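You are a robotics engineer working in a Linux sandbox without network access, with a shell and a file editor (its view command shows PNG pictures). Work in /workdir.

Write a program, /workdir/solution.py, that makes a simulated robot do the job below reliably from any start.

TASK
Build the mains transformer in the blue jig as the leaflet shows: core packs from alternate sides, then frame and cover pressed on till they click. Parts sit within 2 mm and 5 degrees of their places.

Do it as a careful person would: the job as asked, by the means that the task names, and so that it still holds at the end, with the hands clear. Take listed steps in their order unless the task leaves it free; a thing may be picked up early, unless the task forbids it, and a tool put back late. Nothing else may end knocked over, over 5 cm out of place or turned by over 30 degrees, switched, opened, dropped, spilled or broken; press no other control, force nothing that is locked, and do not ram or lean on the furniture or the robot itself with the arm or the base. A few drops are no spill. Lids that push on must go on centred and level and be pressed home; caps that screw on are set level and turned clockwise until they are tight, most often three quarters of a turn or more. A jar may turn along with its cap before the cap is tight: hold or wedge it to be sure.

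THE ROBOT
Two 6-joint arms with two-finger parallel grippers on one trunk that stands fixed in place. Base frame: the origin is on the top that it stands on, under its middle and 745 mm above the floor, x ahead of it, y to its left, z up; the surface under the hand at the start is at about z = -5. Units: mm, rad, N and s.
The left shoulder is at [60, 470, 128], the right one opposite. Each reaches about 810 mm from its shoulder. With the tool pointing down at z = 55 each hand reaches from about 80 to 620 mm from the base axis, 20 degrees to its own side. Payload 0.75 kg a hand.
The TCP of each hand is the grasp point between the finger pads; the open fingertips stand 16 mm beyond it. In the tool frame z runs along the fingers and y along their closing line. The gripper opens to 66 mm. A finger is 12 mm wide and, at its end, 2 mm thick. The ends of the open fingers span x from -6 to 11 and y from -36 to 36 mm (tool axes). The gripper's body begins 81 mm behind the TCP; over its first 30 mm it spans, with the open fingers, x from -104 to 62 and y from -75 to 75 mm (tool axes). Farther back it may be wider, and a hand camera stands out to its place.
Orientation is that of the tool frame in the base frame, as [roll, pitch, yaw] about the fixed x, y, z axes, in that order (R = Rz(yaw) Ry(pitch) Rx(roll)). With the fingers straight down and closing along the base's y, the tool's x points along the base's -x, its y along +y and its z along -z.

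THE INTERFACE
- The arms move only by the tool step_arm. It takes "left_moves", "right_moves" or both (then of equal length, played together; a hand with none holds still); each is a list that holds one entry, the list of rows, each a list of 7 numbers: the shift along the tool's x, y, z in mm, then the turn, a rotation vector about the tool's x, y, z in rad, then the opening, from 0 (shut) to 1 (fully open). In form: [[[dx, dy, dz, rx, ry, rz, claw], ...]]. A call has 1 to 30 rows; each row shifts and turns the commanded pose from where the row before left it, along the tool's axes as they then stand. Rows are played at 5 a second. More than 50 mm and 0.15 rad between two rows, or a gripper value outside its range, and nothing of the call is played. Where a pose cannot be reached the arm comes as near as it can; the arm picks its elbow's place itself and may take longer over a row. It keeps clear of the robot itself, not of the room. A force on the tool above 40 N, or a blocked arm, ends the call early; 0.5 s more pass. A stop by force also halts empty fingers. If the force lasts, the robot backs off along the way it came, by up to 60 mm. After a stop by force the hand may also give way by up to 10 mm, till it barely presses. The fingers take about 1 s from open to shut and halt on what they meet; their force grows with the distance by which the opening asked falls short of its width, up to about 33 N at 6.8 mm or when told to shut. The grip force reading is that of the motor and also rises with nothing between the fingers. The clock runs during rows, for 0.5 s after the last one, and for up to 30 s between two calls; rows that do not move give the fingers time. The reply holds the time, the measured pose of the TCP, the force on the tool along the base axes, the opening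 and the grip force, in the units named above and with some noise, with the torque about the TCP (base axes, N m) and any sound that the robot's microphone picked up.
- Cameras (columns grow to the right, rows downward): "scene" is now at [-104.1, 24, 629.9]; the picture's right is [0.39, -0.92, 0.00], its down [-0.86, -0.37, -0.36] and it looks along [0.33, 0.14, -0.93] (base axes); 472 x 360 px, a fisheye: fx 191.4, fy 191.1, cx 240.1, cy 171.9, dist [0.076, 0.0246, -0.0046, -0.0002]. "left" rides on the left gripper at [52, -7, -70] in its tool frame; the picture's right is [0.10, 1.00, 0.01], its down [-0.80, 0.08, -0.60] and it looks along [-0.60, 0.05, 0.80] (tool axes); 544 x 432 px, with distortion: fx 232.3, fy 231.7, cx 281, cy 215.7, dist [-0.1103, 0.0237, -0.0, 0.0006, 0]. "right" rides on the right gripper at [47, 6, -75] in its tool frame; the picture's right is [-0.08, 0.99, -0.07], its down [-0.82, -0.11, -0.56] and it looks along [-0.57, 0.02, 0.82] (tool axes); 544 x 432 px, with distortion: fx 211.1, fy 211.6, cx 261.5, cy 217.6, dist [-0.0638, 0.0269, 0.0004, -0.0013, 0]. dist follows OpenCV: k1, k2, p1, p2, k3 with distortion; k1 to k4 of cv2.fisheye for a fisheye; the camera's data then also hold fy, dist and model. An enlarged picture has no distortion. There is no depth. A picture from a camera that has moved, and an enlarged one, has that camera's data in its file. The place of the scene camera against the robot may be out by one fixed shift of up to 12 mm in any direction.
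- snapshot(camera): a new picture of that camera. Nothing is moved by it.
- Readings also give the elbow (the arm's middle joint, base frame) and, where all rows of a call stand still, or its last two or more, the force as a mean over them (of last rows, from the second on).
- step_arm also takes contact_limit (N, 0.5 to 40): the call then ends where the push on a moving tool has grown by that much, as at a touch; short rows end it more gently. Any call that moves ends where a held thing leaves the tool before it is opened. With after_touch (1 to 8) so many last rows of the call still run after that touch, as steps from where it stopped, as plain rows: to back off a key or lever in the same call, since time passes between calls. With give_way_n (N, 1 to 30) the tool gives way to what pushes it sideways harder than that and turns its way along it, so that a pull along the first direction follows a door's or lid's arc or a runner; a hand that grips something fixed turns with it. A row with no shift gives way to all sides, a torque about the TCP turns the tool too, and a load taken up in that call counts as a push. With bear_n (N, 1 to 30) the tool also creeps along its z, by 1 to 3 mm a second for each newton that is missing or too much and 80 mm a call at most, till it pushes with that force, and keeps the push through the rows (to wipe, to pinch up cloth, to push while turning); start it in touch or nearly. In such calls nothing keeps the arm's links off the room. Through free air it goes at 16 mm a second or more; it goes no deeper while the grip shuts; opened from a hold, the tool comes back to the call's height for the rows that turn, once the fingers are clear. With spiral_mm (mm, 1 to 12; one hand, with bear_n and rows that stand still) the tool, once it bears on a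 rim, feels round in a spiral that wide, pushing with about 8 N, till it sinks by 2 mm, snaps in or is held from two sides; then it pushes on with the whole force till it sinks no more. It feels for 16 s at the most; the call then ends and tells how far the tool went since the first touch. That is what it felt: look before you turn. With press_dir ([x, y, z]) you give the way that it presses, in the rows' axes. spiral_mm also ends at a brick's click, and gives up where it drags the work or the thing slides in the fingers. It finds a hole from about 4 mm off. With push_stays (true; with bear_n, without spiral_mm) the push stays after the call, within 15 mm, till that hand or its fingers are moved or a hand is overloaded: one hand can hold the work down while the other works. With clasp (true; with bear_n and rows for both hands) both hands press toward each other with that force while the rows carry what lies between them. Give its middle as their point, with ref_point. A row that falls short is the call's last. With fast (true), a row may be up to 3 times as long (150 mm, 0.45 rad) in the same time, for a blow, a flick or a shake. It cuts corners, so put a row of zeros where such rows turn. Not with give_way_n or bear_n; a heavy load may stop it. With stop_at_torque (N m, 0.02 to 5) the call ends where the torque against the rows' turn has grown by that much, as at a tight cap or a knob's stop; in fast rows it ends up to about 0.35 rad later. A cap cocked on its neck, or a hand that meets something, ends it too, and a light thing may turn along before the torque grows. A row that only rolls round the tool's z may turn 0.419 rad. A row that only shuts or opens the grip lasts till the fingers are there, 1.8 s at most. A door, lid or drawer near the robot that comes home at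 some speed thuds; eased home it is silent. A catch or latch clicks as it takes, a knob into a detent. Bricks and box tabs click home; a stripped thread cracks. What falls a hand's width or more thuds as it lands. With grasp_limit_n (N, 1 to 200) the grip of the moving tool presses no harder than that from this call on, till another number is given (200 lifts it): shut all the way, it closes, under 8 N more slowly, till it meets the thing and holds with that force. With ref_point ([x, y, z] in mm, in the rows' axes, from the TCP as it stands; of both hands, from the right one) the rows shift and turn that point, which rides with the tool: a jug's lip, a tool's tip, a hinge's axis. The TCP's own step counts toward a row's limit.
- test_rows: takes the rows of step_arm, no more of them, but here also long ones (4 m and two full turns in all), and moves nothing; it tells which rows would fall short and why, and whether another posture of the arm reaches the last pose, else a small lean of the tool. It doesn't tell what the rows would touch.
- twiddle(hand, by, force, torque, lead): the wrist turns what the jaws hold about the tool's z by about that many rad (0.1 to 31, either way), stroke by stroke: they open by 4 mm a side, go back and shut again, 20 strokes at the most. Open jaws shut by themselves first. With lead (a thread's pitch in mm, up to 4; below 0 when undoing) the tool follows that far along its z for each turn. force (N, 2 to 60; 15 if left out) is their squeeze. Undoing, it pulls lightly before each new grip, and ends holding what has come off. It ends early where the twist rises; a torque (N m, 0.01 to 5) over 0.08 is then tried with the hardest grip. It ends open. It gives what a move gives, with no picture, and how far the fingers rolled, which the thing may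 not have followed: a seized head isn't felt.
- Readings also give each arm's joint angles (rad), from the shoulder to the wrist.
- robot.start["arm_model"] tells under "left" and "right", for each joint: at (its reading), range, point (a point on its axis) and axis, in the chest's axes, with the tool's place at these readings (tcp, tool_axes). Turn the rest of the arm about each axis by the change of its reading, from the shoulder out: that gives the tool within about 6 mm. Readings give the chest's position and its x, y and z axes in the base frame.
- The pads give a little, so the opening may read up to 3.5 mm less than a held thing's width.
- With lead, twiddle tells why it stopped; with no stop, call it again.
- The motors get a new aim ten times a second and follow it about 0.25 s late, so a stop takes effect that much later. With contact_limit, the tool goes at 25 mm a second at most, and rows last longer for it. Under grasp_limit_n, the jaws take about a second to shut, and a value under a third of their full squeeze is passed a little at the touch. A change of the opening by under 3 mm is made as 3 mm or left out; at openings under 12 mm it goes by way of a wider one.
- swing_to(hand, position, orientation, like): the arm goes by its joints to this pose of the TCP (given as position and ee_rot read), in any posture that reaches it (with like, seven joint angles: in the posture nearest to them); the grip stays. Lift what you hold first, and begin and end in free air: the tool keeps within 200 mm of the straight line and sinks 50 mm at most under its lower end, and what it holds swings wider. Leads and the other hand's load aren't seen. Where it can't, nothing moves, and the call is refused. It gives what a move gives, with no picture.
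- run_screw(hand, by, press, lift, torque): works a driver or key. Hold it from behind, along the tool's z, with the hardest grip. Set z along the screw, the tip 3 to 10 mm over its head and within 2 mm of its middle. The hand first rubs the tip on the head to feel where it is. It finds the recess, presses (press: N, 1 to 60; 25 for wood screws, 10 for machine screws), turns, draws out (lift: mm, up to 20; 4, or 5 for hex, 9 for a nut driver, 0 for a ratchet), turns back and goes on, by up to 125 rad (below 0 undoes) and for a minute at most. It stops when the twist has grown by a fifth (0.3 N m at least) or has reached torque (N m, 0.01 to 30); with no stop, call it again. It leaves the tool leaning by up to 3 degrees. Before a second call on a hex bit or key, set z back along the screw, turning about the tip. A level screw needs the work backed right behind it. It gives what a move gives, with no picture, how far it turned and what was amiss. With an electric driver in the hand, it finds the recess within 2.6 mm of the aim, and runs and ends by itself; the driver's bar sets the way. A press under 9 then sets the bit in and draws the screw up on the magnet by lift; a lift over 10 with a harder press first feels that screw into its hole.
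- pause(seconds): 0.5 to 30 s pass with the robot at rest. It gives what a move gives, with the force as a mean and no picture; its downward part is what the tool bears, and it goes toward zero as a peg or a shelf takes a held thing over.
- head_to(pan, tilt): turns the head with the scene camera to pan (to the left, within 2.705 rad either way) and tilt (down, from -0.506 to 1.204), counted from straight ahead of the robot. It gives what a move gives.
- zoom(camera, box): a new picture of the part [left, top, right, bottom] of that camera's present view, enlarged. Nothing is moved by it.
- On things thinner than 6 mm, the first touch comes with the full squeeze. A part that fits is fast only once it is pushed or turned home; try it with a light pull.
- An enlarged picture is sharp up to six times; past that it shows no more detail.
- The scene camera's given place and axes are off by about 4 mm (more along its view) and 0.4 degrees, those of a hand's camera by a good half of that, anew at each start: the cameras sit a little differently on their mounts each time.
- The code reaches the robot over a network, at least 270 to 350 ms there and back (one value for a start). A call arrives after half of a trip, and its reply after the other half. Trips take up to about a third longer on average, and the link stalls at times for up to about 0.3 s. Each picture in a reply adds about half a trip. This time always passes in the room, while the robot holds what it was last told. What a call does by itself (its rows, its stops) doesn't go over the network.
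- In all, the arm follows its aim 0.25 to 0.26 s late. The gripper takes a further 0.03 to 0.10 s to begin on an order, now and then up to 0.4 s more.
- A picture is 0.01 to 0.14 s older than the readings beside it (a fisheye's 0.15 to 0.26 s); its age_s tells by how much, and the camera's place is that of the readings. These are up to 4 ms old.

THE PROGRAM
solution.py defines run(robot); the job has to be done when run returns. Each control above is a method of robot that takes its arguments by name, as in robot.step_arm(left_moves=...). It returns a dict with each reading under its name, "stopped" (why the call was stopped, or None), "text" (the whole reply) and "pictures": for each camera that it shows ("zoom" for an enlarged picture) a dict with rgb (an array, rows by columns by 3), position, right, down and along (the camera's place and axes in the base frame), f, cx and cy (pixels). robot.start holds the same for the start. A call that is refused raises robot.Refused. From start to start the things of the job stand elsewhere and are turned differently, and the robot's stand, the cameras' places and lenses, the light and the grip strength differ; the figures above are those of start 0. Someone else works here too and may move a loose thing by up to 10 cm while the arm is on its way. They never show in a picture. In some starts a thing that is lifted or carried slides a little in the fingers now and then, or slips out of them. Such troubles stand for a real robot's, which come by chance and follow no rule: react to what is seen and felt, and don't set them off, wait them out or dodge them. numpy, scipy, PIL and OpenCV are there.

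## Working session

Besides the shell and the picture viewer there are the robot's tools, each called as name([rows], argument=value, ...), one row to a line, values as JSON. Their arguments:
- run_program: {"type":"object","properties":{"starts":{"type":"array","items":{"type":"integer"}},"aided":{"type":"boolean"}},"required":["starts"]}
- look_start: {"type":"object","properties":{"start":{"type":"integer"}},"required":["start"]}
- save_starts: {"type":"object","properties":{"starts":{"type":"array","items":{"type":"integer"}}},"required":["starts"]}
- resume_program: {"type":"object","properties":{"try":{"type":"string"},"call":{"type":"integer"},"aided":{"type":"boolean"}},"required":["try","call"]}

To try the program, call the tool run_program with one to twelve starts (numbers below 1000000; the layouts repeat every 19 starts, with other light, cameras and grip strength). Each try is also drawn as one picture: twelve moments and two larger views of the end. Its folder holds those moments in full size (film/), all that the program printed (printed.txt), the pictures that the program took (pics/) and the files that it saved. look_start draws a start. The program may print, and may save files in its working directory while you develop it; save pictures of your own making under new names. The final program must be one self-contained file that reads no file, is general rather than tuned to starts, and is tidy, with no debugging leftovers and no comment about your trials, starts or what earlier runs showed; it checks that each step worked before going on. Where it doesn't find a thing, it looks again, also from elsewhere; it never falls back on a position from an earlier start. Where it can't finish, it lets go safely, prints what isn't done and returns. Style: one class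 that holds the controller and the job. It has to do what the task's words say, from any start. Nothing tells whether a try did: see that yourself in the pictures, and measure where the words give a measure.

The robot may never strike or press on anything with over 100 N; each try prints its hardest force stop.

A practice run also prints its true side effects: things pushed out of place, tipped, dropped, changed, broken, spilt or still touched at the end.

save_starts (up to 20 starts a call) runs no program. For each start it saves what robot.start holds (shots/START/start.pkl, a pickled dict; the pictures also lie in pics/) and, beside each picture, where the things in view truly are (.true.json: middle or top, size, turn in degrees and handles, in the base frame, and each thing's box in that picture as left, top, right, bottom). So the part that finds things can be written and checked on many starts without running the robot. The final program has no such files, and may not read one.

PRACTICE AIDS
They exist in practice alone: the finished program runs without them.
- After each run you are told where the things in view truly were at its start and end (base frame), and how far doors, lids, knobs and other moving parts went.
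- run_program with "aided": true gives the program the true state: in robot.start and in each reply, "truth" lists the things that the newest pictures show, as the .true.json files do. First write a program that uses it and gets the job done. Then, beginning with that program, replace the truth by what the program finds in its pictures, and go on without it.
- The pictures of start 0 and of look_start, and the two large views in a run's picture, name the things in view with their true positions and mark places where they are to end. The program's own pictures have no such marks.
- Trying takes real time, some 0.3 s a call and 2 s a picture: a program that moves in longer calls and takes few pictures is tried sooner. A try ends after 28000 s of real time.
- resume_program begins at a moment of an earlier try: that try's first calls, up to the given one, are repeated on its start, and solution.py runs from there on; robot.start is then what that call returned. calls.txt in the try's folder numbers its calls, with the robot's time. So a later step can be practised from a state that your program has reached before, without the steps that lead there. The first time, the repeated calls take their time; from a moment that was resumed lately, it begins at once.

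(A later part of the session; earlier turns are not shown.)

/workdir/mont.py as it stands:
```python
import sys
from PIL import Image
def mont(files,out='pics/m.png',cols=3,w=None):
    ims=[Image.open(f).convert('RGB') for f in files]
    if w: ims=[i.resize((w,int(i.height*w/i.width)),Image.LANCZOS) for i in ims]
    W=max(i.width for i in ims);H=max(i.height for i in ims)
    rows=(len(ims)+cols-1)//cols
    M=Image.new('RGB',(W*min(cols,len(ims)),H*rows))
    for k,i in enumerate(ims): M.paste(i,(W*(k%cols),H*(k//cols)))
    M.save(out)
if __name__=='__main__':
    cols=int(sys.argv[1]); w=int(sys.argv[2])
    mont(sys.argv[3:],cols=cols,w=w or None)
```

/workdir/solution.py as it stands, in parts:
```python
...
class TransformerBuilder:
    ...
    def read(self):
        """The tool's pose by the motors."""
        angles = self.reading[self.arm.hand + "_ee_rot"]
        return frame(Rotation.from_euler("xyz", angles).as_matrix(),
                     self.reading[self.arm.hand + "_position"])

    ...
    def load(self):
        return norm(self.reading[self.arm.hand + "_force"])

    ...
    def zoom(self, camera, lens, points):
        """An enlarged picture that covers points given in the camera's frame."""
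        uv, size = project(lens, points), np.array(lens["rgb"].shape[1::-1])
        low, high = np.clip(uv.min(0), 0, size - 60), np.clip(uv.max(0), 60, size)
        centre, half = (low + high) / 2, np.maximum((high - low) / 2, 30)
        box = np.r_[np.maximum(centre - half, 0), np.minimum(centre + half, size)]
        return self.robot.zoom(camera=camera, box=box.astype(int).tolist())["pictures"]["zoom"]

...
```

View /workdir/runs/052_start206/film.png

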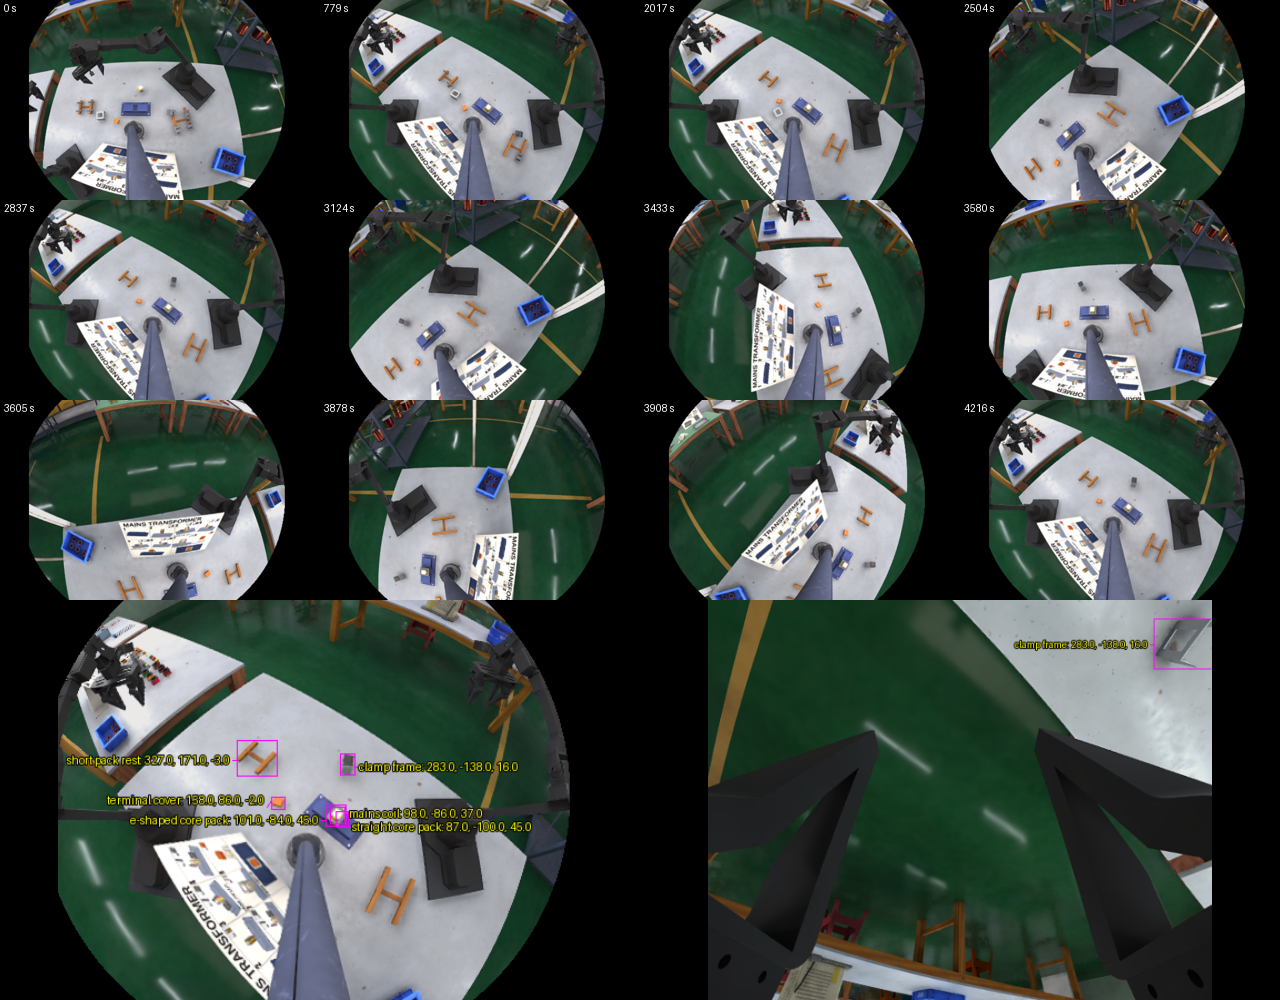

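```bash
cd /workdir && awk '$2>2000' runs/052_start206/calls.txt | awk '{d=$2-p; p=$2; printf "%s:%s(%.0f) ", $1, substr($4,1,4), d} END {print ""}' | fold -w 200; ls runs/052_start206/pics | tail -150 | grep png | tr '\n' ' '; cat src/e_search.py
```

```text
866:head(2001) 867:snap(0) 868:zoom(1) 869:zoom(2) 870:head(3) 871:snap(0) 872:zoom(0) 873:head(3) 874:snap(0) 875:zoom(1) 876:zoom(1) 877:head(4) 878:snap(0) 879:step(5) 880:step(6) 881:paus(1) 882:z
oom(0) 883:step(2) 884:step(3) 885:paus(1) 886:zoom(0) 887:step(3) 888:step(3) 889:step(3) 890:step(3) 891:step(3) 892:step(3) 893:step(3) 894:step(3) 895:step(3) 896:step(5) 897:step(3) 898:step(3) 8
99:step(3) 900:step(3) 901:step(2) 902:step(2) 903:paus(1) 904:zoom(0) 905:step(10) 906:step(4) 907:step(2) 908:step(2) 909:step(2) 910:step(2) 911:step(2) 912:step(2) 913:step(2) 914:step(2) 915:step
(3) 916:step(3) 917:step(1) 918:step(2) 919:step(3) 920:step(12) 921:step(1) 922:step(6) 923:paus(1) 924:zoom(0) 925:step(4) 926:step(1) 927:step(3) 928:zoom(0) 929:swin(31) 930:step(5) 931:head(2) 93
2:snap(0) 933:zoom(1) 934:head(3) 935:snap(0) 936:step(2) 937:step(7) 938:step(2) 939:zoom(0) 940:swin(31) 941:step(10) 942:step(4) 943:paus(1) 944:zoom(0) 945:step(4) 946:step(2) 947:step(2) 948:zoom
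(0) 949:swin(31) 950:step(7) 951:step(2) 952:head(2) 953:snap(0) 954:zoom(1) 955:head(4) 956:snap(0) 957:step(2) 958:step(7) 959:zoom(0) 960:swin(31) 961:step(7) 962:step(1) 963:step(5) 964:zoom(0) 96
5:swin(2) 966:step(5) 967:step(1) 968:step(6) 969:zoom(0) 970:swin(31) 971:step(6) 972:step(1) 973:step(4) 974:zoom(0) 975:swin(2) 976:step(4) 977:head(3) 978:snap(0) 979:zoom(1) 980:zoom(3) 981:head(
4) 982:snap(0) 983:zoom(0) 984:head(3) 985:snap(0) 986:zoom(0) 987:zoom(3) 988:head(3) 989:snap(0) 990:zoom(1) 991:zoom(2) 992:head(4) 993:snap(0) 994:zoom(1) 995:zoom(2) 996:head(3) 997:snap(0) 998:z
oom(0) 999:head(3) 1000:snap(0) 1001:zoom(1) 1002:zoom(1) 1003:head(4) 1004:snap(0) 1005:head(29) 1006:snap(0) 1007:zoom(1) 1008:head(3) 1009:snap(0) 1010:step(2) 1011:step(6) 1012:zoom(0) 1013:swin(3
1) 1014:step(6) 1015:step(1) 1016:step(6) 1017:zoom(0) 1018:swin(2) 1019:step(6) 1020:step(1) 1021:step(6) 1022:zoom(0) 1023:swin(31) 1024:step(12) 1025:step(1) 1026:step(7) 1027:step(3) 1028:paus(1) 
1029:zoom(0) 1030:step(4) 1031:step(1) 1032:step(3) 1033:zoom(0) 1034:swin(31) 1035:step(7) 1036:step(2) 1037:head(2) 1038:snap(0) 1039:zoom(1) 1040:head(3) 1041:snap(0) 1042:step(2) 1043:step(7) 1044
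:zoom(0) 1045:swin(31) 1046:step(7) 1047:step(1) 1048:step(6) 1049:zoom(0) 1050:swin(2) 1051:step(6) 1052:step(1) 1053:step(7) 1054:zoom(0) 1055:swin(32) 1056:step(7) 1057:step(1) 1058:step(1) 1059:st
ep(7) 1060:zoom(0) 1061:swin(2) 1062:step(7) 1063:head(3) 1064:snap(0) 1065:zoom(1) 1066:zoom(3) 1067:head(4) 1068:snap(0) 1069:zoom(0) 1070:head(3) 1071:snap(0) 1072:zoom(1) 1073:zoom(3) 1074:head(3)
 1075:snap(0) 1076:zoom(1) 1077:zoom(2) 1078:head(3) 1079:snap(0) 1080:zoom(1) 1081:zoom(2) 1082:head(3) 1083:snap(0) 1084:zoom(0) 1085:head(3) 1086:snap(0) 1087:zoom(1) 1088:zoom(1) 1089:head(4) 1090
:snap(0) 1091:step(2) 1092:step(7) 1093:step(2) 1094:zoom(0) 1095:swin(31) 1096:step(12) 1097:step(4) 1098:step(1) 1099:step(7) 1100:step(3) 1101:paus(1) 1102:zoom(0) 1103:step(4) 1104:step(7) 1105:st
ep(3) 1106:step(1) 1107:step(5) 1108:zoom(0) 1109:swin(26) 1110:step(5) 1111:head(2) 1112:snap(0) 1113:zoom(0) 1114:head(3) 1115:snap(0) 1116:step(2) 1117:step(7) 1118:zoom(0) 1119:swin(31) 1120:step(
7) 1121:step(1) 1122:step(6) 1123:zoom(0) 1124:swin(2) 1125:step(6) 1126:step(1) 1127:step(6) 1128:zoom(0) 1129:swin(31) 1130:step(6) 1131:step(1) 1132:step(5) 1133:zoom(0) 1134:swin(2) 1135:step(5) 1
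136:head(3) 1137:snap(0) 1138:zoom(1) 1139:zoom(4) 1140:head(4) 1141:snap(0) 1142:zoom(0) 1143:head(4) 1144:snap(0) 1145:zoom(0) 1146:zoom(3) 1147:head(3) 1148:snap(0) 1149:zoom(0) 1150:zoom(2) 1151:h
ead(4) 1152:snap(0) 1153:zoom(1) 1154:zoom(3) 1155:head(4) 1156:snap(0) 1157:zoom(1) 1158:head(2) 1159:snap(0) 1160:zoom(0) 1161:zoom(1) 1162:head(4) 1163:snap(0) 1164:step(2) 1165:step(6) 1166:zoom(0
) 1167:swin(31) 1168:step(1) 1169:step(2) 1170:zoom(0) 1171:swin(31) 1172:step(1) 1173:step(2) 1174:zoom(0) 1175:swin(18) 1176:step(1) 1177:step(4) 1178:zoom(0) 1179:swin(18) 1180:step(4) 1181:step(1)
 1182:step(7) 1183:step(2) 1184:zoom(0) 1185:swin(31) 1186:step(7) 1187:step(2) 1188:step(1) 1189:step(4) 1190:zoom(0) 1191:swin(24) 1192:step(6) 1193:step(7) 1194:step(2) 1195:paus(2) 1196:zoom(0) 11
97:step(4) 1198:step(1) 1199:step(5) 1200:zoom(0) 1201:swin(31) 1202:step(6) 1203:head(2) 1204:snap(0) 1205:zoom(1) 1206:head(3) 1207:snap(0) 1208:step(2) 1209:step(6) 1210:zoom(0) 1211:swin(31) 1212:
step(7) 1213:step(1) 1214:step(5) 1215:zoom(0) 1216:swin(2) 1217:step(5) 1218:step(1) 1219:step(7) 1220:step(1) 1221:zoom(0) 1222:swin(31) 1223:step(7) 1224:step(1) 1225:step(1) 1226:step(6) 1227:zoom
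(0) 1228:swin(2) 1229:step(6) 1230:head(3) 1231:snap(0) 1232:zoom(1) 1233:zoom(4) 1234:head(4) 1235:snap(0) 1236:zoom(1) 1237:head(4) 1238:snap(0) 1239:zoom(0) 1240:zoom(3) 1241:head(3) 1242:snap(0) 1
243:zoom(1) 1244:zoom(2) 1245:head(4) 1246:snap(0) 1247:zoom(1) 1248:zoom(2) 1249:head(4) 1250:snap(0) 1251:zoom(0) 1252:head(3) 1253:snap(0) 1254:zoom(1) 1255:zoom(1) 1256:head(4) 1257:snap(1) 1258:s
tep(2) 1259:step(5) 1260:zoom(0) 1261:swin(31) 1262:step(1) 1263:step(2) 1264:zoom(0) 1265:swin(30) 1266:step(6) 1267:step(6) 1268:paus(1) 1269:zoom(0) 1270:step(4) 1271:step(1) 1272:step(4) 1273:zoom
(0) 1274:swin(30) 1275:step(4) 1276:head(2) 1277:snap(0) 1278:zoom(1) 1279:head(3) 1280:snap(0) 1281:step(2) 1282:step(6) 1283:zoom(0) 1284:swin(31) 1285:step(6) 1286:step(1) 1287:step(6) 1288:zoom(0)
 1289:swin(2) 1290:step(6) 1291:step(1) 1292:step(7) 1293:step(2) 1294:zoom(0) 1295:swin(31) 1296:step(7) 1297:step(2) 1298:step(1) 1299:step(7) 1300:zoom(0) 1301:swin(2) 1302:step(7) 1303:head(3) 130
4:snap(0) 1305:zoom(1) 1306:zoom(3) 1307:head(3) 1308:snap(0) 1309:zoom(1) 1310:head(3) 1311:snap(0) 1312:zoom(0) 1313:zoom(3) 1314:head(3) 1315:snap(0) 1316:zoom(0) 1317:zoom(2) 1318:head(4) 1319:sna
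p(0) 1320:zoom(0) 1321:zoom(2) 1322:head(3) 1323:snap(0) 1324:zoom(1) 1325:head(3) 1326:snap(0) 1327:zoom(1) 1328:zoom(1) 1329:head(4) 1330:snap(0) 1331:step(2) 1332:step(6) 1333:zoom(0) 1334:swin(29)
 1335:step(1) 1336:step(2) 1337:zoom(0) 1338:swin(31) 1339:step(1) 1340:step(2) 1341:zoom(0) 1342:swin(24) 1343:step(1) 1344:step(4) 1345:zoom(0) 1346:swin(17) 1347:step(4) 1348:step(1) 1349:step(6) 1
350:zoom(0) 1351:swin(6) 1352:step(6) 1353:step(1) 1354:step(6) 1355:zoom(0) 1356:swin(31) 1357:step(1) 1358:step(6) 1359:zoom(0) 1360:swin(10) 1361:step(4) 1362:step(1) 1363:step(6) 1364:zoom(0) 1365
:swin(2) 1366:step(6) 1367:step(1) 1368:step(6) 1369:zoom(0) 1370:swin(13) 1371:step(6) 1372:step(1) 1373:step(7) 1374:step(1) 1375:zoom(0) 1376:swin(31) 1377:step(7) 1378:step(1) 
739_zoom.png 743_zoom.png 745_zoom.png 756_zoom.png 758_zoom.png 764_zoom.png 766_zoom.png 771_zoom.png 772_zoom.png 773_zoom.png 774_zoom.png 778_zoom.png 789_zoom.png 790_zoom.png 791_zoom.png 792_zoom.png 796_zoom.png 805_zoom.png 806_zoom.png 807_zoom.png 808_zoom.png 812_zoom.png 825_zoom.png 826_zoom.png 827_zoom.png 828_zoom.png 832_zoom.png 843_zoom.png 844_zoom.png 845_zoom.png 846_zoom.png 850_zoom.png 851_zoom.png 856_zoom.png 857_zoom.png 861_zoom.png 865_zoom.png 871_zoom.png 878_zoom.png 883_scene.png 884_zoom.png 886_scene.png 889_zoom.png 894_zoom.png 899_zoom.png 905_zoom.png 909_scene.png 910_zoom.png 911_zoom.png 913_scene.png 914_zoom.png 916_scene.png 917_zoom.png 918_zoom.png 920_scene.png 921_zoom.png 922_zoom.png 924_scene.png 925_zoom.png 926_zoom.png 928_scene.png 929_zoom.png 931_scene.png 932_zoom.png 933_zoom.png 935_scene.png 939_zoom.png 943_zoom.png 961_zoom.png 982_zoom.png 986_zoom.png 990_scene.png 991_zoom.png 993_scene.png 997_zoom.png # ------------------------------------------------------------------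 search

UPRIGHT, LYING, LEANING = range(3)
FACES = [frame(), turn(x=np.pi / 2), turn(y=np.pi / 2), turn(x=np.pi),
         turn(x=-np.pi / 2), turn(y=-np.pi / 2)]


def table_plan(picture, xs, ys, height):
    """The points of a level grid, and the logarithm of the picture's colour at each."""
    grid = block(xs, ys, [height])
    uv = project(picture, apply(inv(camera_pose(picture)), grid)).reshape(len(xs), -1, 2)
    rgb = cv2.remap(picture["rgb"], uv.astype(np.float32), None, cv2.INTER_LINEAR)
    return grid, np.log(rgb + 12.0)


def blue_slabs(picture, white, height, count=4):
    """Poses of the blue patches that come nearest to the jig in size."""
    line = np.arange(-700, 700, 5.0)
    grid, tone = table_plan(picture, line, line, height)
    red, green, blue = np.moveaxis(tone - white, 2, 0)
    blue = np.clip(np.minimum(blue - red, 2.5 * (blue - green)) * 6 - 0.9, 0, 1).astype(np.float32)
    blue[hides(POLE, picture["position"], grid).reshape(blue.shape)] = 0
    around, yaws = block(*[np.arange(-26, 27) * 5] * 2, [0]), np.arange(0, 180, 4) * DEG
    scores = []
    for yaw in yaws:
        out = (np.abs(apply(turn(z=-yaw), around)[:, :2]) - JIG.high[:2]).max(1).reshape(53, 53)
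        inner, outer = out < 0, (out > 0) & (out < 25)
        scores.append(cv2.filter2D(blue, -1, inner / inner.sum() - outer / outer.sum()).ravel())
    best, which, slabs = np.max(scores, 0), np.argmax(scores, 0), []
    for _ in range(count):
        k = best.argmax()
        slabs.append(flat(*grid[k], yaws[which[k]]))
        best[norms(grid - grid[k]) < 100] = -1
    return slabs


def match_leaflet(picture, table, towards):
    """How well the leaflet's print matches where it does best, facing a point, and its body."""
    spots = block(np.linspace(-208, 208, 27), np.linspace(6, 308, 21), [0])
    ink = np.zeros(len(spots))
    for x0, x1, y0, y1, dark in ((20, 175, 10, 80, 1), (78, 118, 22, 68, 0.4),
                                 (-178, -50, 15, 52, 1), (-210, -120, 217, 248, 1),
                                 (-212, 105, 286, 308, 0.4), (-105, 205, 200, 223, 0.4),
                                 (-208, 100, 103, 128, 0.4), (-135, -100, 52, 85, 0.6)):
        ink[((spots > (x0, y0, -1)) & (spots < (x1, y1, 1))).all(1)] = dark
    spots, back = apply(BOARD, spots), inv(camera_pose(picture)) @ shift(z=table)
    grey = -np.sqrt(picture["rgb"][..., :2].mean(2, dtype=np.float32))

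    def match(places, yaw, scale, blurred, pick):
        local = (apply(back @ turn(z=yaw), spots[pick] * scale)
                 + (places @ back[:3, :2].T)[:, None])
        seen = cv2.remap(blurred, project(picture, local).astype(np.float32), None,
                         cv2.INTER_LINEAR)
        seen, want = seen - seen.mean(1, keepdims=True), ink[pick] - ink[pick].mean()
        scores = seen @ want / (norm(want) * np.sqrt((seen ** 2 + 0.5).sum(1)))
        return scores.max(), *places[scores.argmax()], yaw, scale

    places = block(np.arange(-500, 700, 20), np.arange(-700, 700, 20), [0])[:, :2]
    facing = np.asarray(towards[:2]) - places
    coarse, fine = (cv2.GaussianBlur(grey, (0, 0), blur) for blur in (2.5, 1.2))
    found = []
    for yaw in np.arange(0, 360, 6) * DEG:
        faces = facing @ (np.sin(yaw), -np.cos(yaw)) > 0.3 * norms(facing)
        found.append(match(places[faces], yaw, 1.0, coarse, slice(None, None, 4)))
    found = sorted(found)[-6:]
    for step in (6, 4, 2):
        near = block(*[np.arange(-3, 4) * step] * 2, [0])[:, :2]
        found = [max(match(near + (x, y), yaw + k * step * DEG / 3, scale + m * step / 150,
                           fine, slice(None)) for k in range(-2, 3) for m in (-1, 0, 1))
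                 for _, x, y, yaw, scale in found]
    score, x, y, yaw, scale = max(found)
    return score, Body(LEAFLET, flat(x, y, table, yaw), scale)


def hues(rgb, white):
    """For each hue that the parts have, which of the colours are of it."""
    tone = np.log(rgb + 12) - white
    warm, red, light = tone[:, 0] - tone[:, 2], tone[:, 0] - tone[:, 1], tone.mean(1)
    neutral = (np.abs(warm) < 0.3) & (np.abs(red) < 0.2)
    return {"wood": warm > 0.3,
            "yellow": (warm > 0.3) & (red < 0.4 * warm),
            "orange": (warm > 0.5) & (red > 0.3 * warm),
            "pale": (np.abs(warm - 0.2) < 0.4) & (np.abs(red) < 0.25) & (light > -0.7),
            "grey": neutral & (light > -1.7),
            "shaded": neutral & (light > -1.9),
            "dark": neutral & (light < -0.3)}


def hue_share(view, body, others, white):
    """The share of the body's plainly visible patches that have their hue."""
    sway = both(0.1 * depth(view, middle(body)))
    eyes = [(body, eye) for eye in apply(view.pose, block(sway, sway, [0]))]
    for hue, points in body.shape.patches.items():
        points = apply(body.pose, points * body.scale)
        for other, eye in eyes + [(other, view.pose[:3, 3]) for other in others]:
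            points = points[~hides(other, eye, points, -0.3)]
        rgb = colours(view, points)
        if len(rgb) > 2:
            light = np.log(rgb + 12).mean(1)
            even = (np.abs(light - np.median(light)) < 0.2) | (hue not in ("grey", "shaded"))
            return np.mean(hues(rgb, white)[hue] & even)
    return 0.0


def ends_swapped(view, body, others):
    """Whether a coil or a cover shows its other end than it should; None if no end shows.

    The foot of a coil is wrapped in yellow tape, and that of a cover is hollow.
    """
    if body.shape is not COIL and body.shape is not COVER:
        return None
    eye, height = view.pose[:3, 3], body.shape.high[2]
    sight = apply(inv(body.pose), eye) / body.scale
    on_top = sight[2] > height / 2
    x, y = (3, 8) if body.shape is COIL else (12, 14)
    points = apply(body.pose, body.scale * block(
        np.linspace(-x, x, 13), np.linspace(-y, y, 15), [height * on_top]))
    for other in others:
        points = points[~hides(other, eye, points, 1)]
    points = points[inside(view, pixels(view, points), 0)]
    if abs(sight[2] - height / 2) - height / 2 < 0.3 * norm(sight) or len(points) < 90:
        return None
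    red, _, blue = np.log(colours(view, points) + 12).T
    if body.shape is COIL:
        return (np.median(red - blue) > 0.6) == on_top
    terms = np.c_[apply(inv(body.pose), points)[:, :2], np.ones(len(points))]
    return (np.std(red - terms @ np.linalg.lstsq(terms, red, rcond=None)[0]) > 0.06) == on_top


def on_rest(view, pack, white):
    """Whether the wood of a rest shows right beside a pack."""
    xs, ys, _ = np.linspace(pack.shape.low - 6, pack.shape.high + 6, 16).T
    return hues(colours(view, apply(pack.pose, block(xs, ys, [0]))), white)["wood"].sum() > 5


def slot_contrast(view, pack):
    """How much lighter it is between the legs than on them, where an I pack should hide both."""
    def light(ys):
        points = apply(pack.pose, block([5], ys, np.linspace(1, 4, 7)) * pack.scale)
        rgb = colours(view, points)
        return np.median(np.log(rgb[:, 0] + 12)) if len(rgb) else np.nan

    between_legs = np.linspace(11, 16, 6)
    return light(np.r_[between_legs, -between_legs]) - light(np.r_[-24:-20, -6:7, 21:25])


def overhang(view, pack):
    """How far a pack of the core is from its place, by the two ends of its outer side."""
    ends = block(pack.shape.low[:1], both(27), range(2, 7)) * pack.scale

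    def support(off):
        edge = across(view, apply(pack.pose, ends + off), pack.pose[:3, 2])
        offsets, strengths = crossings(view, *edge, 8)
        hits = strengths * np.exp(-2 * (offsets / density(view, pack)) ** 2)
        return hits.max(1).mean() - 0.004 * norm(off)

    return max(block(range(-14, 3), np.arange(-30, 31) * 0.3, [0]), key=support)


def litter(view, jig, others):
    """How much of the deck (square mm) beside the core is covered by something that isn't blue."""
    xs = np.arange(29, 72)
    points = apply(jig.pose, block(np.r_[xs, -xs], range(-19, 20), [0]) * jig.scale)
    for other in others:
        points = points[~hides(other, view.pose[:3, 3], points, 2.5)]
    red, _, blue = np.log(colours(view, points) + 12).T
    return np.sum(blue - red < 0.5 * np.median(blue - red)) if len(red) else 0


def likeness(view, body, others):
    """How much the picture shows this body's edges, of every direction."""
    points, tangents = outline(view, body, others, apart=2.5)
    if len(points) < 25:
        return 0.0
    offsets, strengths = crossings(view, *across(view, points, tangents), 6)
    width = np.hypot(0.9, 0.3 * density(view, body))
    hits = (strengths * np.exp(-0.5 * (offsets / width) ** 2)).max(1)
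    along = np.abs(tangents @ body.pose[:3, :3]) > 0.9
    level = [hits[along[:, k]].mean() for k in range(3)
             if abs(body.pose[2, k]) < 0.7 and along[:, k].sum() > 3]
    return (hits.mean() + min(level, default=0)) / 2


def grounded(view, body, height):
    """The body, slid along the line of sight until its lowest point is at this height."""
    sight = middle(body) - view.pose[:3, 3]
    return moved(body, frame(at=sight * (height - corners(body)[:, 2].min()) / sight[2]))


def search(view, guesses, reach, others, white, rocking=False):
    """Looks for a body in one of these poses, shifted by up to reach; gives (likeness, body).

    A rocking body may lean otherwise than guessed, and lie higher or lower.
    """
    height = corners(guesses[0])[:, 2].min()
    rocks = block(*[(-0.12, 0, 0.12) if rocking else [0]] * 2, np.arange(-2, 3) * 2.5 * DEG)
    doubt = spread(10, 8 if rocking else 2, 0.1 if rocking else 0.005, 0.1,
                   0.03 if is_rest(guesses[0].shape) else 1e-5)
    rivals = 7 if rocking or guesses[0].shape is I_PACK else 3
    for rough in sweep(view, guesses, (), reach, rivals, 1.7, 8, 0.18):
        nearby = [grounded(view, rocked(rough, rock), height + more)
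                  for rock in rocks for more in ((-3, 5, 13) if rocking else [0])]
        for guess in sweep(view, nearby, others, 5, 1, 0.8):
            seen = fit(view, guess, others, doubt, reach=max(1.5, 2 / density(view, guess))).body
            shown = len(outline(view, seen, others)[0]) / (
                len(outline(view, seen, clip=False)[0]) + 1)
            colour = 0.3 + 0.7 * hue_share(view, seen, others, white)
            yield (likeness(view, seen, others) * colour * min(1, 0.3 + shown),
                   seen if rocking else grounded(view, levelled(seen), height))


def table_colour(rgb):
    """The logarithm of the table's colour in a picture that shows much of it."""
    rgb = rgb[::4, ::4].reshape(-1, 3).astype(float)
    order = np.argsort(rgb.min(1))
    return np.log(np.median(rgb[order[len(order) * 6 // 10:len(order) * 9 // 10]], 0) + 12)


def attitudes(shape, disorder):
    """The ways in which a shape may be turned.

    By rising disorder: upright, level on any face that looks different, leaning on something.
    """
    faces = FACES[:4 if disorder > UPRIGHT and not (is_pack(shape) or is_rest(shape)) else 1]
    tilts = [frame()]
    if disorder == LEANING and shape is I_PACK:
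        tilts += [turn(x=angle) for angle in (0.25, 0.5, 0.75, 1.0)]
    elif disorder == LEANING:
        tilts += [turn(angle * np.cos(way), angle * np.sin(way))
                  for angle in (0.3, 0.55, 0.8)[:3 if shape is E_PACK else 2]
                  for way in np.arange(0, 360, 45) * DEG]
    poses = [tilt @ face for tilt in tilts for face in faces]
    return [turn(z=yaw * DEG) @ pose for pose in poses for yaw in np.arange(
        0, 180 if shape is not E_PACK and abs(pose[2, 2]) > 0.99 else 360, 7.5)]
```

```bash
cd /workdir && cat src/b_shapes.py | sed -n 95,321p
```

```text
def e_shape():
    """Origin: the middle of its underside; the legs point along x."""
    solids = [block((-18, -9), both(27), (0, LAYER))]
    solids += [block(both(18), ys, (0, LAYER)) for ys in ((-27, -18), (-9, 9), (18, 27))]
    plan = [(-18, -27), (18, -27), (18, -18), (-9, -18), (-9, -9), (18, -9)]
    plan += [(a, -b) for a, b in plan[::-1]]
    lines = [line for z in (0, LAYER) for line in loop([(a, b, z) for a, b in plan])]
    lines += [((a, b, 0), (a, b, LAYER)) for a, b in plan]
    face = np.r_[block((-13.5, -4, 5, 14), (-22.5, -4, 4, 22.5), (0, LAYER)),
                 block([-13.5], both(13.5), (0, LAYER))]
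    sides = np.r_[block((-12, -4, 4, 12), both(27), [4]), block(both(18), (-22.5, 0, 22.5), [4])]
    return make_shape("E pack", solids, lines, grey=face, dark=sides)


def i_shape():
    """Origin: the middle of its underside; it runs along y."""
    ys = np.linspace(-23, 23, 9)
    return make_shape("I pack", [block(both(4.5), both(27), (0, LAYER))], cage(4.5, 27, 0, LAYER),
                      grey=block(both(1.5), ys, (0, LAYER)), dark=block(both(4.5), ys, [4]))


def frame_shape():
    """Origin: the middle of its foot; the two legs stand on either side along x."""
    x, y, top, wall, window_x, window_y, toe, knee = 25, 27, 35.3, 1.5, 14, 18.3, 26.3, 4
    solids, lines = [], ring(x, y, top) + ring(window_x, window_y, top)
    for s in both(1):
        leg = (s * (x - wall), s * x)
        solids += [block(leg, both(y), (knee, top)),
                   np.r_[block(leg, both(y), [knee]), block([s * toe], both(y), [0])],
                   block((s * window_x, s * x), both(y), (top - wall, top)),
                   block(both(x), (s * window_y, s * y), (top - wall, top))]
        lines += [((s * toe, -y, 0), (s * toe, y, 0)),
                  ((wall - x, s * y, top - wall), (x - wall, s * y, top - wall))]
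    lines += posts(x, y, knee, top) + posts(x - wall, y, knee, top - wall)
    face = np.r_[block(both(19.5), (-22, -8, 8, 22), (top - wall, top)),
                 block(both(6), both(22.5), (top - wall, top))]
    return make_shape("frame", solids, lines, grey=face,
                      shaded=block(both(x), (-20, 0, 20), (8, 18, 28)))


def cover_shape():
    """Origin: the middle of its rim."""
    solid, lines = pillow(14.65, 16.65, 0, 15.1, 1.25)
    faces = np.r_[block((-11, 0, 11), (-13, 0, 13), (0, 15.1)),
                  block(both(14.65), both(8), [7.5]), block(both(8), both(16.65), [7.5])]
    return make_shape("cover", [solid], lines, 1.0, orange=faces)


def rest_shape(name, y):
    """Two wooden bars, joined by a flat one, on which packs lie."""
    solids, lines = [], []
    for x, size in ((-43.6, (7.2, y, 0, REST)), (43.6, (7.2, y, 0, REST)), (0, (38, 8, 0, 5))):
        solids.append(block(both(size[0]), both(size[1]), size[2:]) + (x, 0, 0))
        lines += list(np.add(cage(*size), (x, 0, 0)))
    return make_shape(name, solids, lines, 3.0, halo=0.0, wood=np.r_[
        block(both(43.6), np.linspace(5 - y, y - 5, 7), [REST]), block((-20, 0, 20), [0], [5])])


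def finger_section(opening, side, up):
    """The corners of a finger, some way up from its end: two inner ones, two outer ones."""
    inner, outer = opening / 2 - 0.06 + 0.096 * up, opening / 2 + 1.4 + 0.405 * up
    front, back, z = 8.6 + 0.213 * up, -1.48 - 0.351 * up, TIP[2] - up
    return [(back, side * inner, z), (front, side * inner, z),
            (front, side * outer, z), (back, side * outer, z)]


def finger_backs(opening, ups=(0, 7, 15, 28, 42, 56)):
    """Points on the outer faces of both fingers, in the tool frame."""
    ends = np.array([finger_section(opening, side, up)[2:] for side in both(1) for up in ups])
    return np.r_[ends[:, 0], ends[:, 1], ends.mean(1)]


@functools.cache
def swept(width, opening):
    """Points that the fingers pass as they come along the tool's z and close on a width."""
    tips = np.concatenate([finger_section(opening, side, 0)[:2] for side in both(1)])
    return np.concatenate([finger_backs(width), finger_backs(opening, range(0, 60, 3)),
                           *(tips - (0, 0, up) for up in range(0, 60, 3))])


@functools.cache
def nipped(width):
    """Points just inside the fingers' pads when they hold a width."""
    ends = np.array([finger_section(width - 4, side, up)[:2]
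                     for side in both(1) for up in range(2, 12)])
    return np.r_[ends[:, 0], ends[:, 1], ends.mean(1)]


def fingers_shape(opening):
    """Both fingers in the tool frame."""
    solids, lines = [], []
    for side in both(1):
        end, root, base = (finger_section(opening, side, up) for up in (0, 30, 70))
        solids.append(np.array(end + base))
        lines += [end[0:2], end[1:3], (end[0], root[0]), (end[2], root[2])]
    return make_shape("fingers", solids, lines, 1.0, halo=0.8)


DECK, POCKET, LAYER, REST = 29.7, 8.3, 8.0, 13.5
TIP = np.array([3.55, 0, 15.7])
JIG, COIL, E_PACK, I_PACK = jig_shape(), coil_shape(), e_shape(), i_shape()
FRAME, COVER = frame_shape(), cover_shape()
RESTS = [rest_shape("long rest", 72.5), rest_shape("short rest", 47.5)]
BOARD = turn(x=60 * DEG)
LEAFLET = make_shape("leaflet", [np.r_[apply(BOARD, block(both(222), (-3, 320), [0])),
                                       block(both(222), [200], [0])]])
POLE = Body(make_shape("pole", [np.r_[disc(0, 0, -10, 55), disc(0, 0, 38, 52), disc(0, 0, 52, 40)],
                                np.r_[disc(0, 0, 40, 35), disc(0, 0, 100, 29)],
                                np.r_[disc(0, 0, 100, 22), disc(-160, 0, 600, 28)]]), frame())
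STAND = make_shape("arm stand", [block((-215, 125), both(115), (-140, -118)),
                                 np.r_[disc(0, 0, -128, 75), disc(0, 0, 60, 75)]])
GUARDED = Body(make_shape("guarded zone", [block((-200, 0), both(72), (-140, -30))] + [
    np.concatenate([disc(*centre, 77) for centre in block([x], both(y), (-98, -37))])
    for x, y in ((-18, 38), (37, 26))]), frame())


def is_pack(shape):
    return shape.name.endswith("pack")


def is_rest(shape):
    return shape.name.endswith("rest")


def placed(body, pose):
    return body._replace(pose=pose)


def moved(body, by):
    return body._replace(pose=by @ body.pose)


def corners(body):
    return apply(body.pose, block(*zip(body.shape.low, body.shape.high)) * body.scale)


def middle(body):
    return apply(body.pose, (body.shape.low + body.shape.high) / 2 * body.scale)


def rocked(body, angles):
    """The body, turned about its middle by a rotation vector."""
    return moved(body, frame(at=middle(body)) @ turn(*angles) @ frame(at=-middle(body)))


def up_of(body):
    """The axis of the body, with its sign, that points most nearly upward."""
    row = body.pose[2, :3]
    return np.sign(row) * (np.abs(row) == np.abs(row).max())


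def levelled(body):
    """The body, turned about its middle until it lies level on its nearest face."""
    axis = np.cross(body.pose[:3, :3] @ up_of(body), (0, 0, 1))
    return rocked(body, axis / np.sinc(np.arcsin(norm(axis)) / np.pi))


def upended(body):
    """The body, turned upside down where it is."""
    height = 49.85 if body.shape is COIL else body.shape.low[2] + body.shape.high[2]
    return placed(body, body.pose @ shift(z=height * body.scale) @ turn(x=np.pi))


def leans(body):
    return tilt_of(body.pose, up_of(body)) > 0.07


def set_on(body, spot):
    """The body, shifted until it lies on a spot."""
    return moved(body, frame(at=spot - np.r_[middle(body)[:2], corners(body)[:, 2].min()]))


def clearance(body, points):
    """How far each point lies outside the body, at least."""
    local = apply(inv(body.pose), points)
    return np.min([(local @ planes[:, :3].T + planes[:, 3] * body.scale).max(-1)
                   for planes in body.shape.solids], 0)


def overlap(a, b, margin=0.0):
    """Whether the outlines of two bodies on the table come within a margin of each other."""
    boxes = []
    for body in (a, b):
        centre, size, angle = cv2.minAreaRect(corners(body)[:, :2].astype(np.float32))
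        boxes.append((centre, tuple(np.maximum(np.add(size, margin), 1)), angle))
    return cv2.rotatedRectangleIntersection(*boxes)[0] != cv2.INTERSECT_NONE


def collides(a, b):
    """Whether two bodies cannot both be where they are."""
    points = np.r_[apply(a.pose, a.shape.points * a.scale), [middle(a)]]
    return (clearance(b, points).min() < -2.5
            or (a.shape is b.shape and norm(middle(a) - middle(b)) < 7))


def twins(a, b):
    """Whether two bodies are two rough sightings of the same thing."""
    return (a.shape is b.shape and norm((middle(a) - middle(b))[:2]) < 22
            and abs(a.pose[:3, 1] @ b.pose[:3, 1]) > 0.99)


def hides(body, eye, points, grow=-0.05):
    """Which points the body, grown by a margin, hides from the eye."""
    back = inv(body.pose)
    eye = apply(back, eye) / body.scale
    rays = apply(back, points) / body.scale - eye
    hidden = np.zeros(len(rays), bool)
    for planes in body.shape.solids:
        rate = planes[:, :3] @ rays.T
        rate[np.abs(rate) < 1e-9] = 1e-9
        when = (grow - planes[:, 3] - planes[:, :3] @ eye)[:, None] / rate
        hidden |= np.where(rate < 0, when, 0).max(0) < np.where(rate > 0, when, 1).min(0)
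    return hidden


def edges(body, eye):
    """Points and tangents of the body's edges as seen from the eye, and which of them exist."""
    points = apply(body.pose, body.shape.points * body.scale)
    tangents = body.shape.tangents @ body.pose[:3, :3].T
    bulges = body.shape.bulges @ body.pose[:3, :3].T * body.scale
    aside = np.cross(points - eye, tangents)
    aside /= norms(aside)[:, None] + 1e-9
    radius, lean = norms(bulges), (aside * bulges).sum(1)
    return (points + aside * (np.sign(lean) * radius)[:, None], tangents,
            np.abs(lean) >= 0.707 * radius)
```

```bash
cd /workdir && cmp solution.py old/final3.py && echo same; python - <<'EOF'
import glob,json,os,numpy as np,re
fs=sorted(glob.glob('runs/052_start206/pics/*zoom.json'),key=lambda f:int(os.path.basename(f).split('_')[0]))
print(open(fs[-1]).read()[:700])
P=np.array([283,-138,16.])
for f in fs:
    n=int(os.path.basename(f).split('_')[0])
    if n<960: continue
    d=json.load(open(f)); v=P-np.array(d['position']); z=v@np.array(d['along'])
    u=d['cx']+d['f']*(v@np.array(d['right']))/z; w=d['cy']+d['f']*(v@np.array(d['down']))/z
    c=np.array(d['position'])-np.array(d['along'])*d['position'][2]/d['along'][2]
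    if z>0 and 0<u<2*d['cx'] and 0<w<2*d['cy']: print(n,np.round(d['position']),c.round(),int(u),int(w))
EOF
```

```text
same
{"position": [242.6, 65.7, 197.7], "right": [0.435, -0.9003, -0.0137], "down": [-0.5165, -0.2619, 0.8153], "along": [-0.7376, -0.3475, -0.5789], "f": 371.8, "cx": 223.3, "cy": 383.1, "age_s": 0.036}
986 [ 278. -233.  192.] [157.  19.   0.] 129 162
991 [-112.  -44.  633.] [  95. -237.    0.] 218 136
1022 [181. 183. 223.] [270.  62.   0.] 190 495
1032 [215. 263. 206.] [233.   7.   0.] 335 462
1044 [-112.  -44.  633.] [  95. -238.    0.] 138 93
1045 [-112.  -44.  633.] [  95. -238.    0.] 80 422
1049 [-95.   0. 633.] [189.   0.   0.] 586 318
1070 [100. -58. 223.] [185. -25.   0.] 26 382
1103 [ -20. -124.  198.] [240.  11.   0.] 51 380
1131 [-113.  -44.  633.] [  93. -237.    0.] 138 95
1132 [-113.  -44.  633.] [  93. -237.    0.] 84 421
1136 [-95.  -0. 633.] [187.  -1.   0.] 583 314
1167 [115. 300. 202.] [ 4. 74.  0.] 699 443
1187 [108. -53. 226.] [ 182. -105.    0.] 317 469
1192 [287. 242. 205.] [167.  -3.   0.] 518 438
1204 [-112.  -44.  633.] [  94. -237.    0.] 138 96
1205 [-112.  -44.  633.] [  94. -237.    0.] 80 422
1209 [-95.   0. 633.] [188.   0.   0.] 586 316
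1225 [ 14. 238. 223.] [105. 122.   0.] 290 559
1229 [ 52. 288. 202.] [194.  96.   0.] 233 497
1270 [  28. -178.  195.] [191.  73.   0.] 6 295
1275 [216. 123. 231.] [188.  58.   0.] 550 501
1299 [-112.  -44.  633.] [  95. -238.    0.] 138 93
1300 [-112.  -44.  633.] [  95. -238.    0.] 80 424
1304 [-95.   0. 633.] [189.   0.   0.] 586 318
1333 [298. 325. 200.] [312.  70.   0.] 260 469
1372 [-112.  -44.  633.] [  94. -237.    0.] 138 95
1373 [-112.  -44.  633.] [  94. -237.    0.] 80 421
1377 [-95.  -0. 633.] [187.  -0.   0.] 586 316
1393 [422. 256. 202.] [189.  99.   0.] 516 417
1401 [560. 236. 203.] [322.  82.   0.] 410 454
1405 [280. 461. 201.] [290. 192.   0.] 286 492
1415 [  3. 238. 203.] [240. 142.   0.] 146 482
```

```bash
cd /workdir && P=runs/052_start206/pics; python mont.py 4 480 $P/986_zoom.png $P/991_zoom.png $P/997_zoom.png $P/1049_zoom.png $P/1070_zoom.png $P/1187_zoom.png $P/1022_zoom.png $P/1045_zoom.png; ls $P | grep zoom.png | sort -n | awk -F_ '$1>980 && $1<1200 {printf "%s ", $1}'
```

```text
982 986 991 997 1002 1006 1012 1017 1022 1027 1032 1037 1038 1041 1044 1045 1048 1049 1052 1053 1056 1059 1060 1065 1070 1075 1080 1087 1092 1098 1103 1108 1113 1119 1124 1125 1128 1131 1132 1135 1136 1139 1140 1143 1146 1147 1153 1161 1167 1172 1177 1182 1187 1192 1197 1198 
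```

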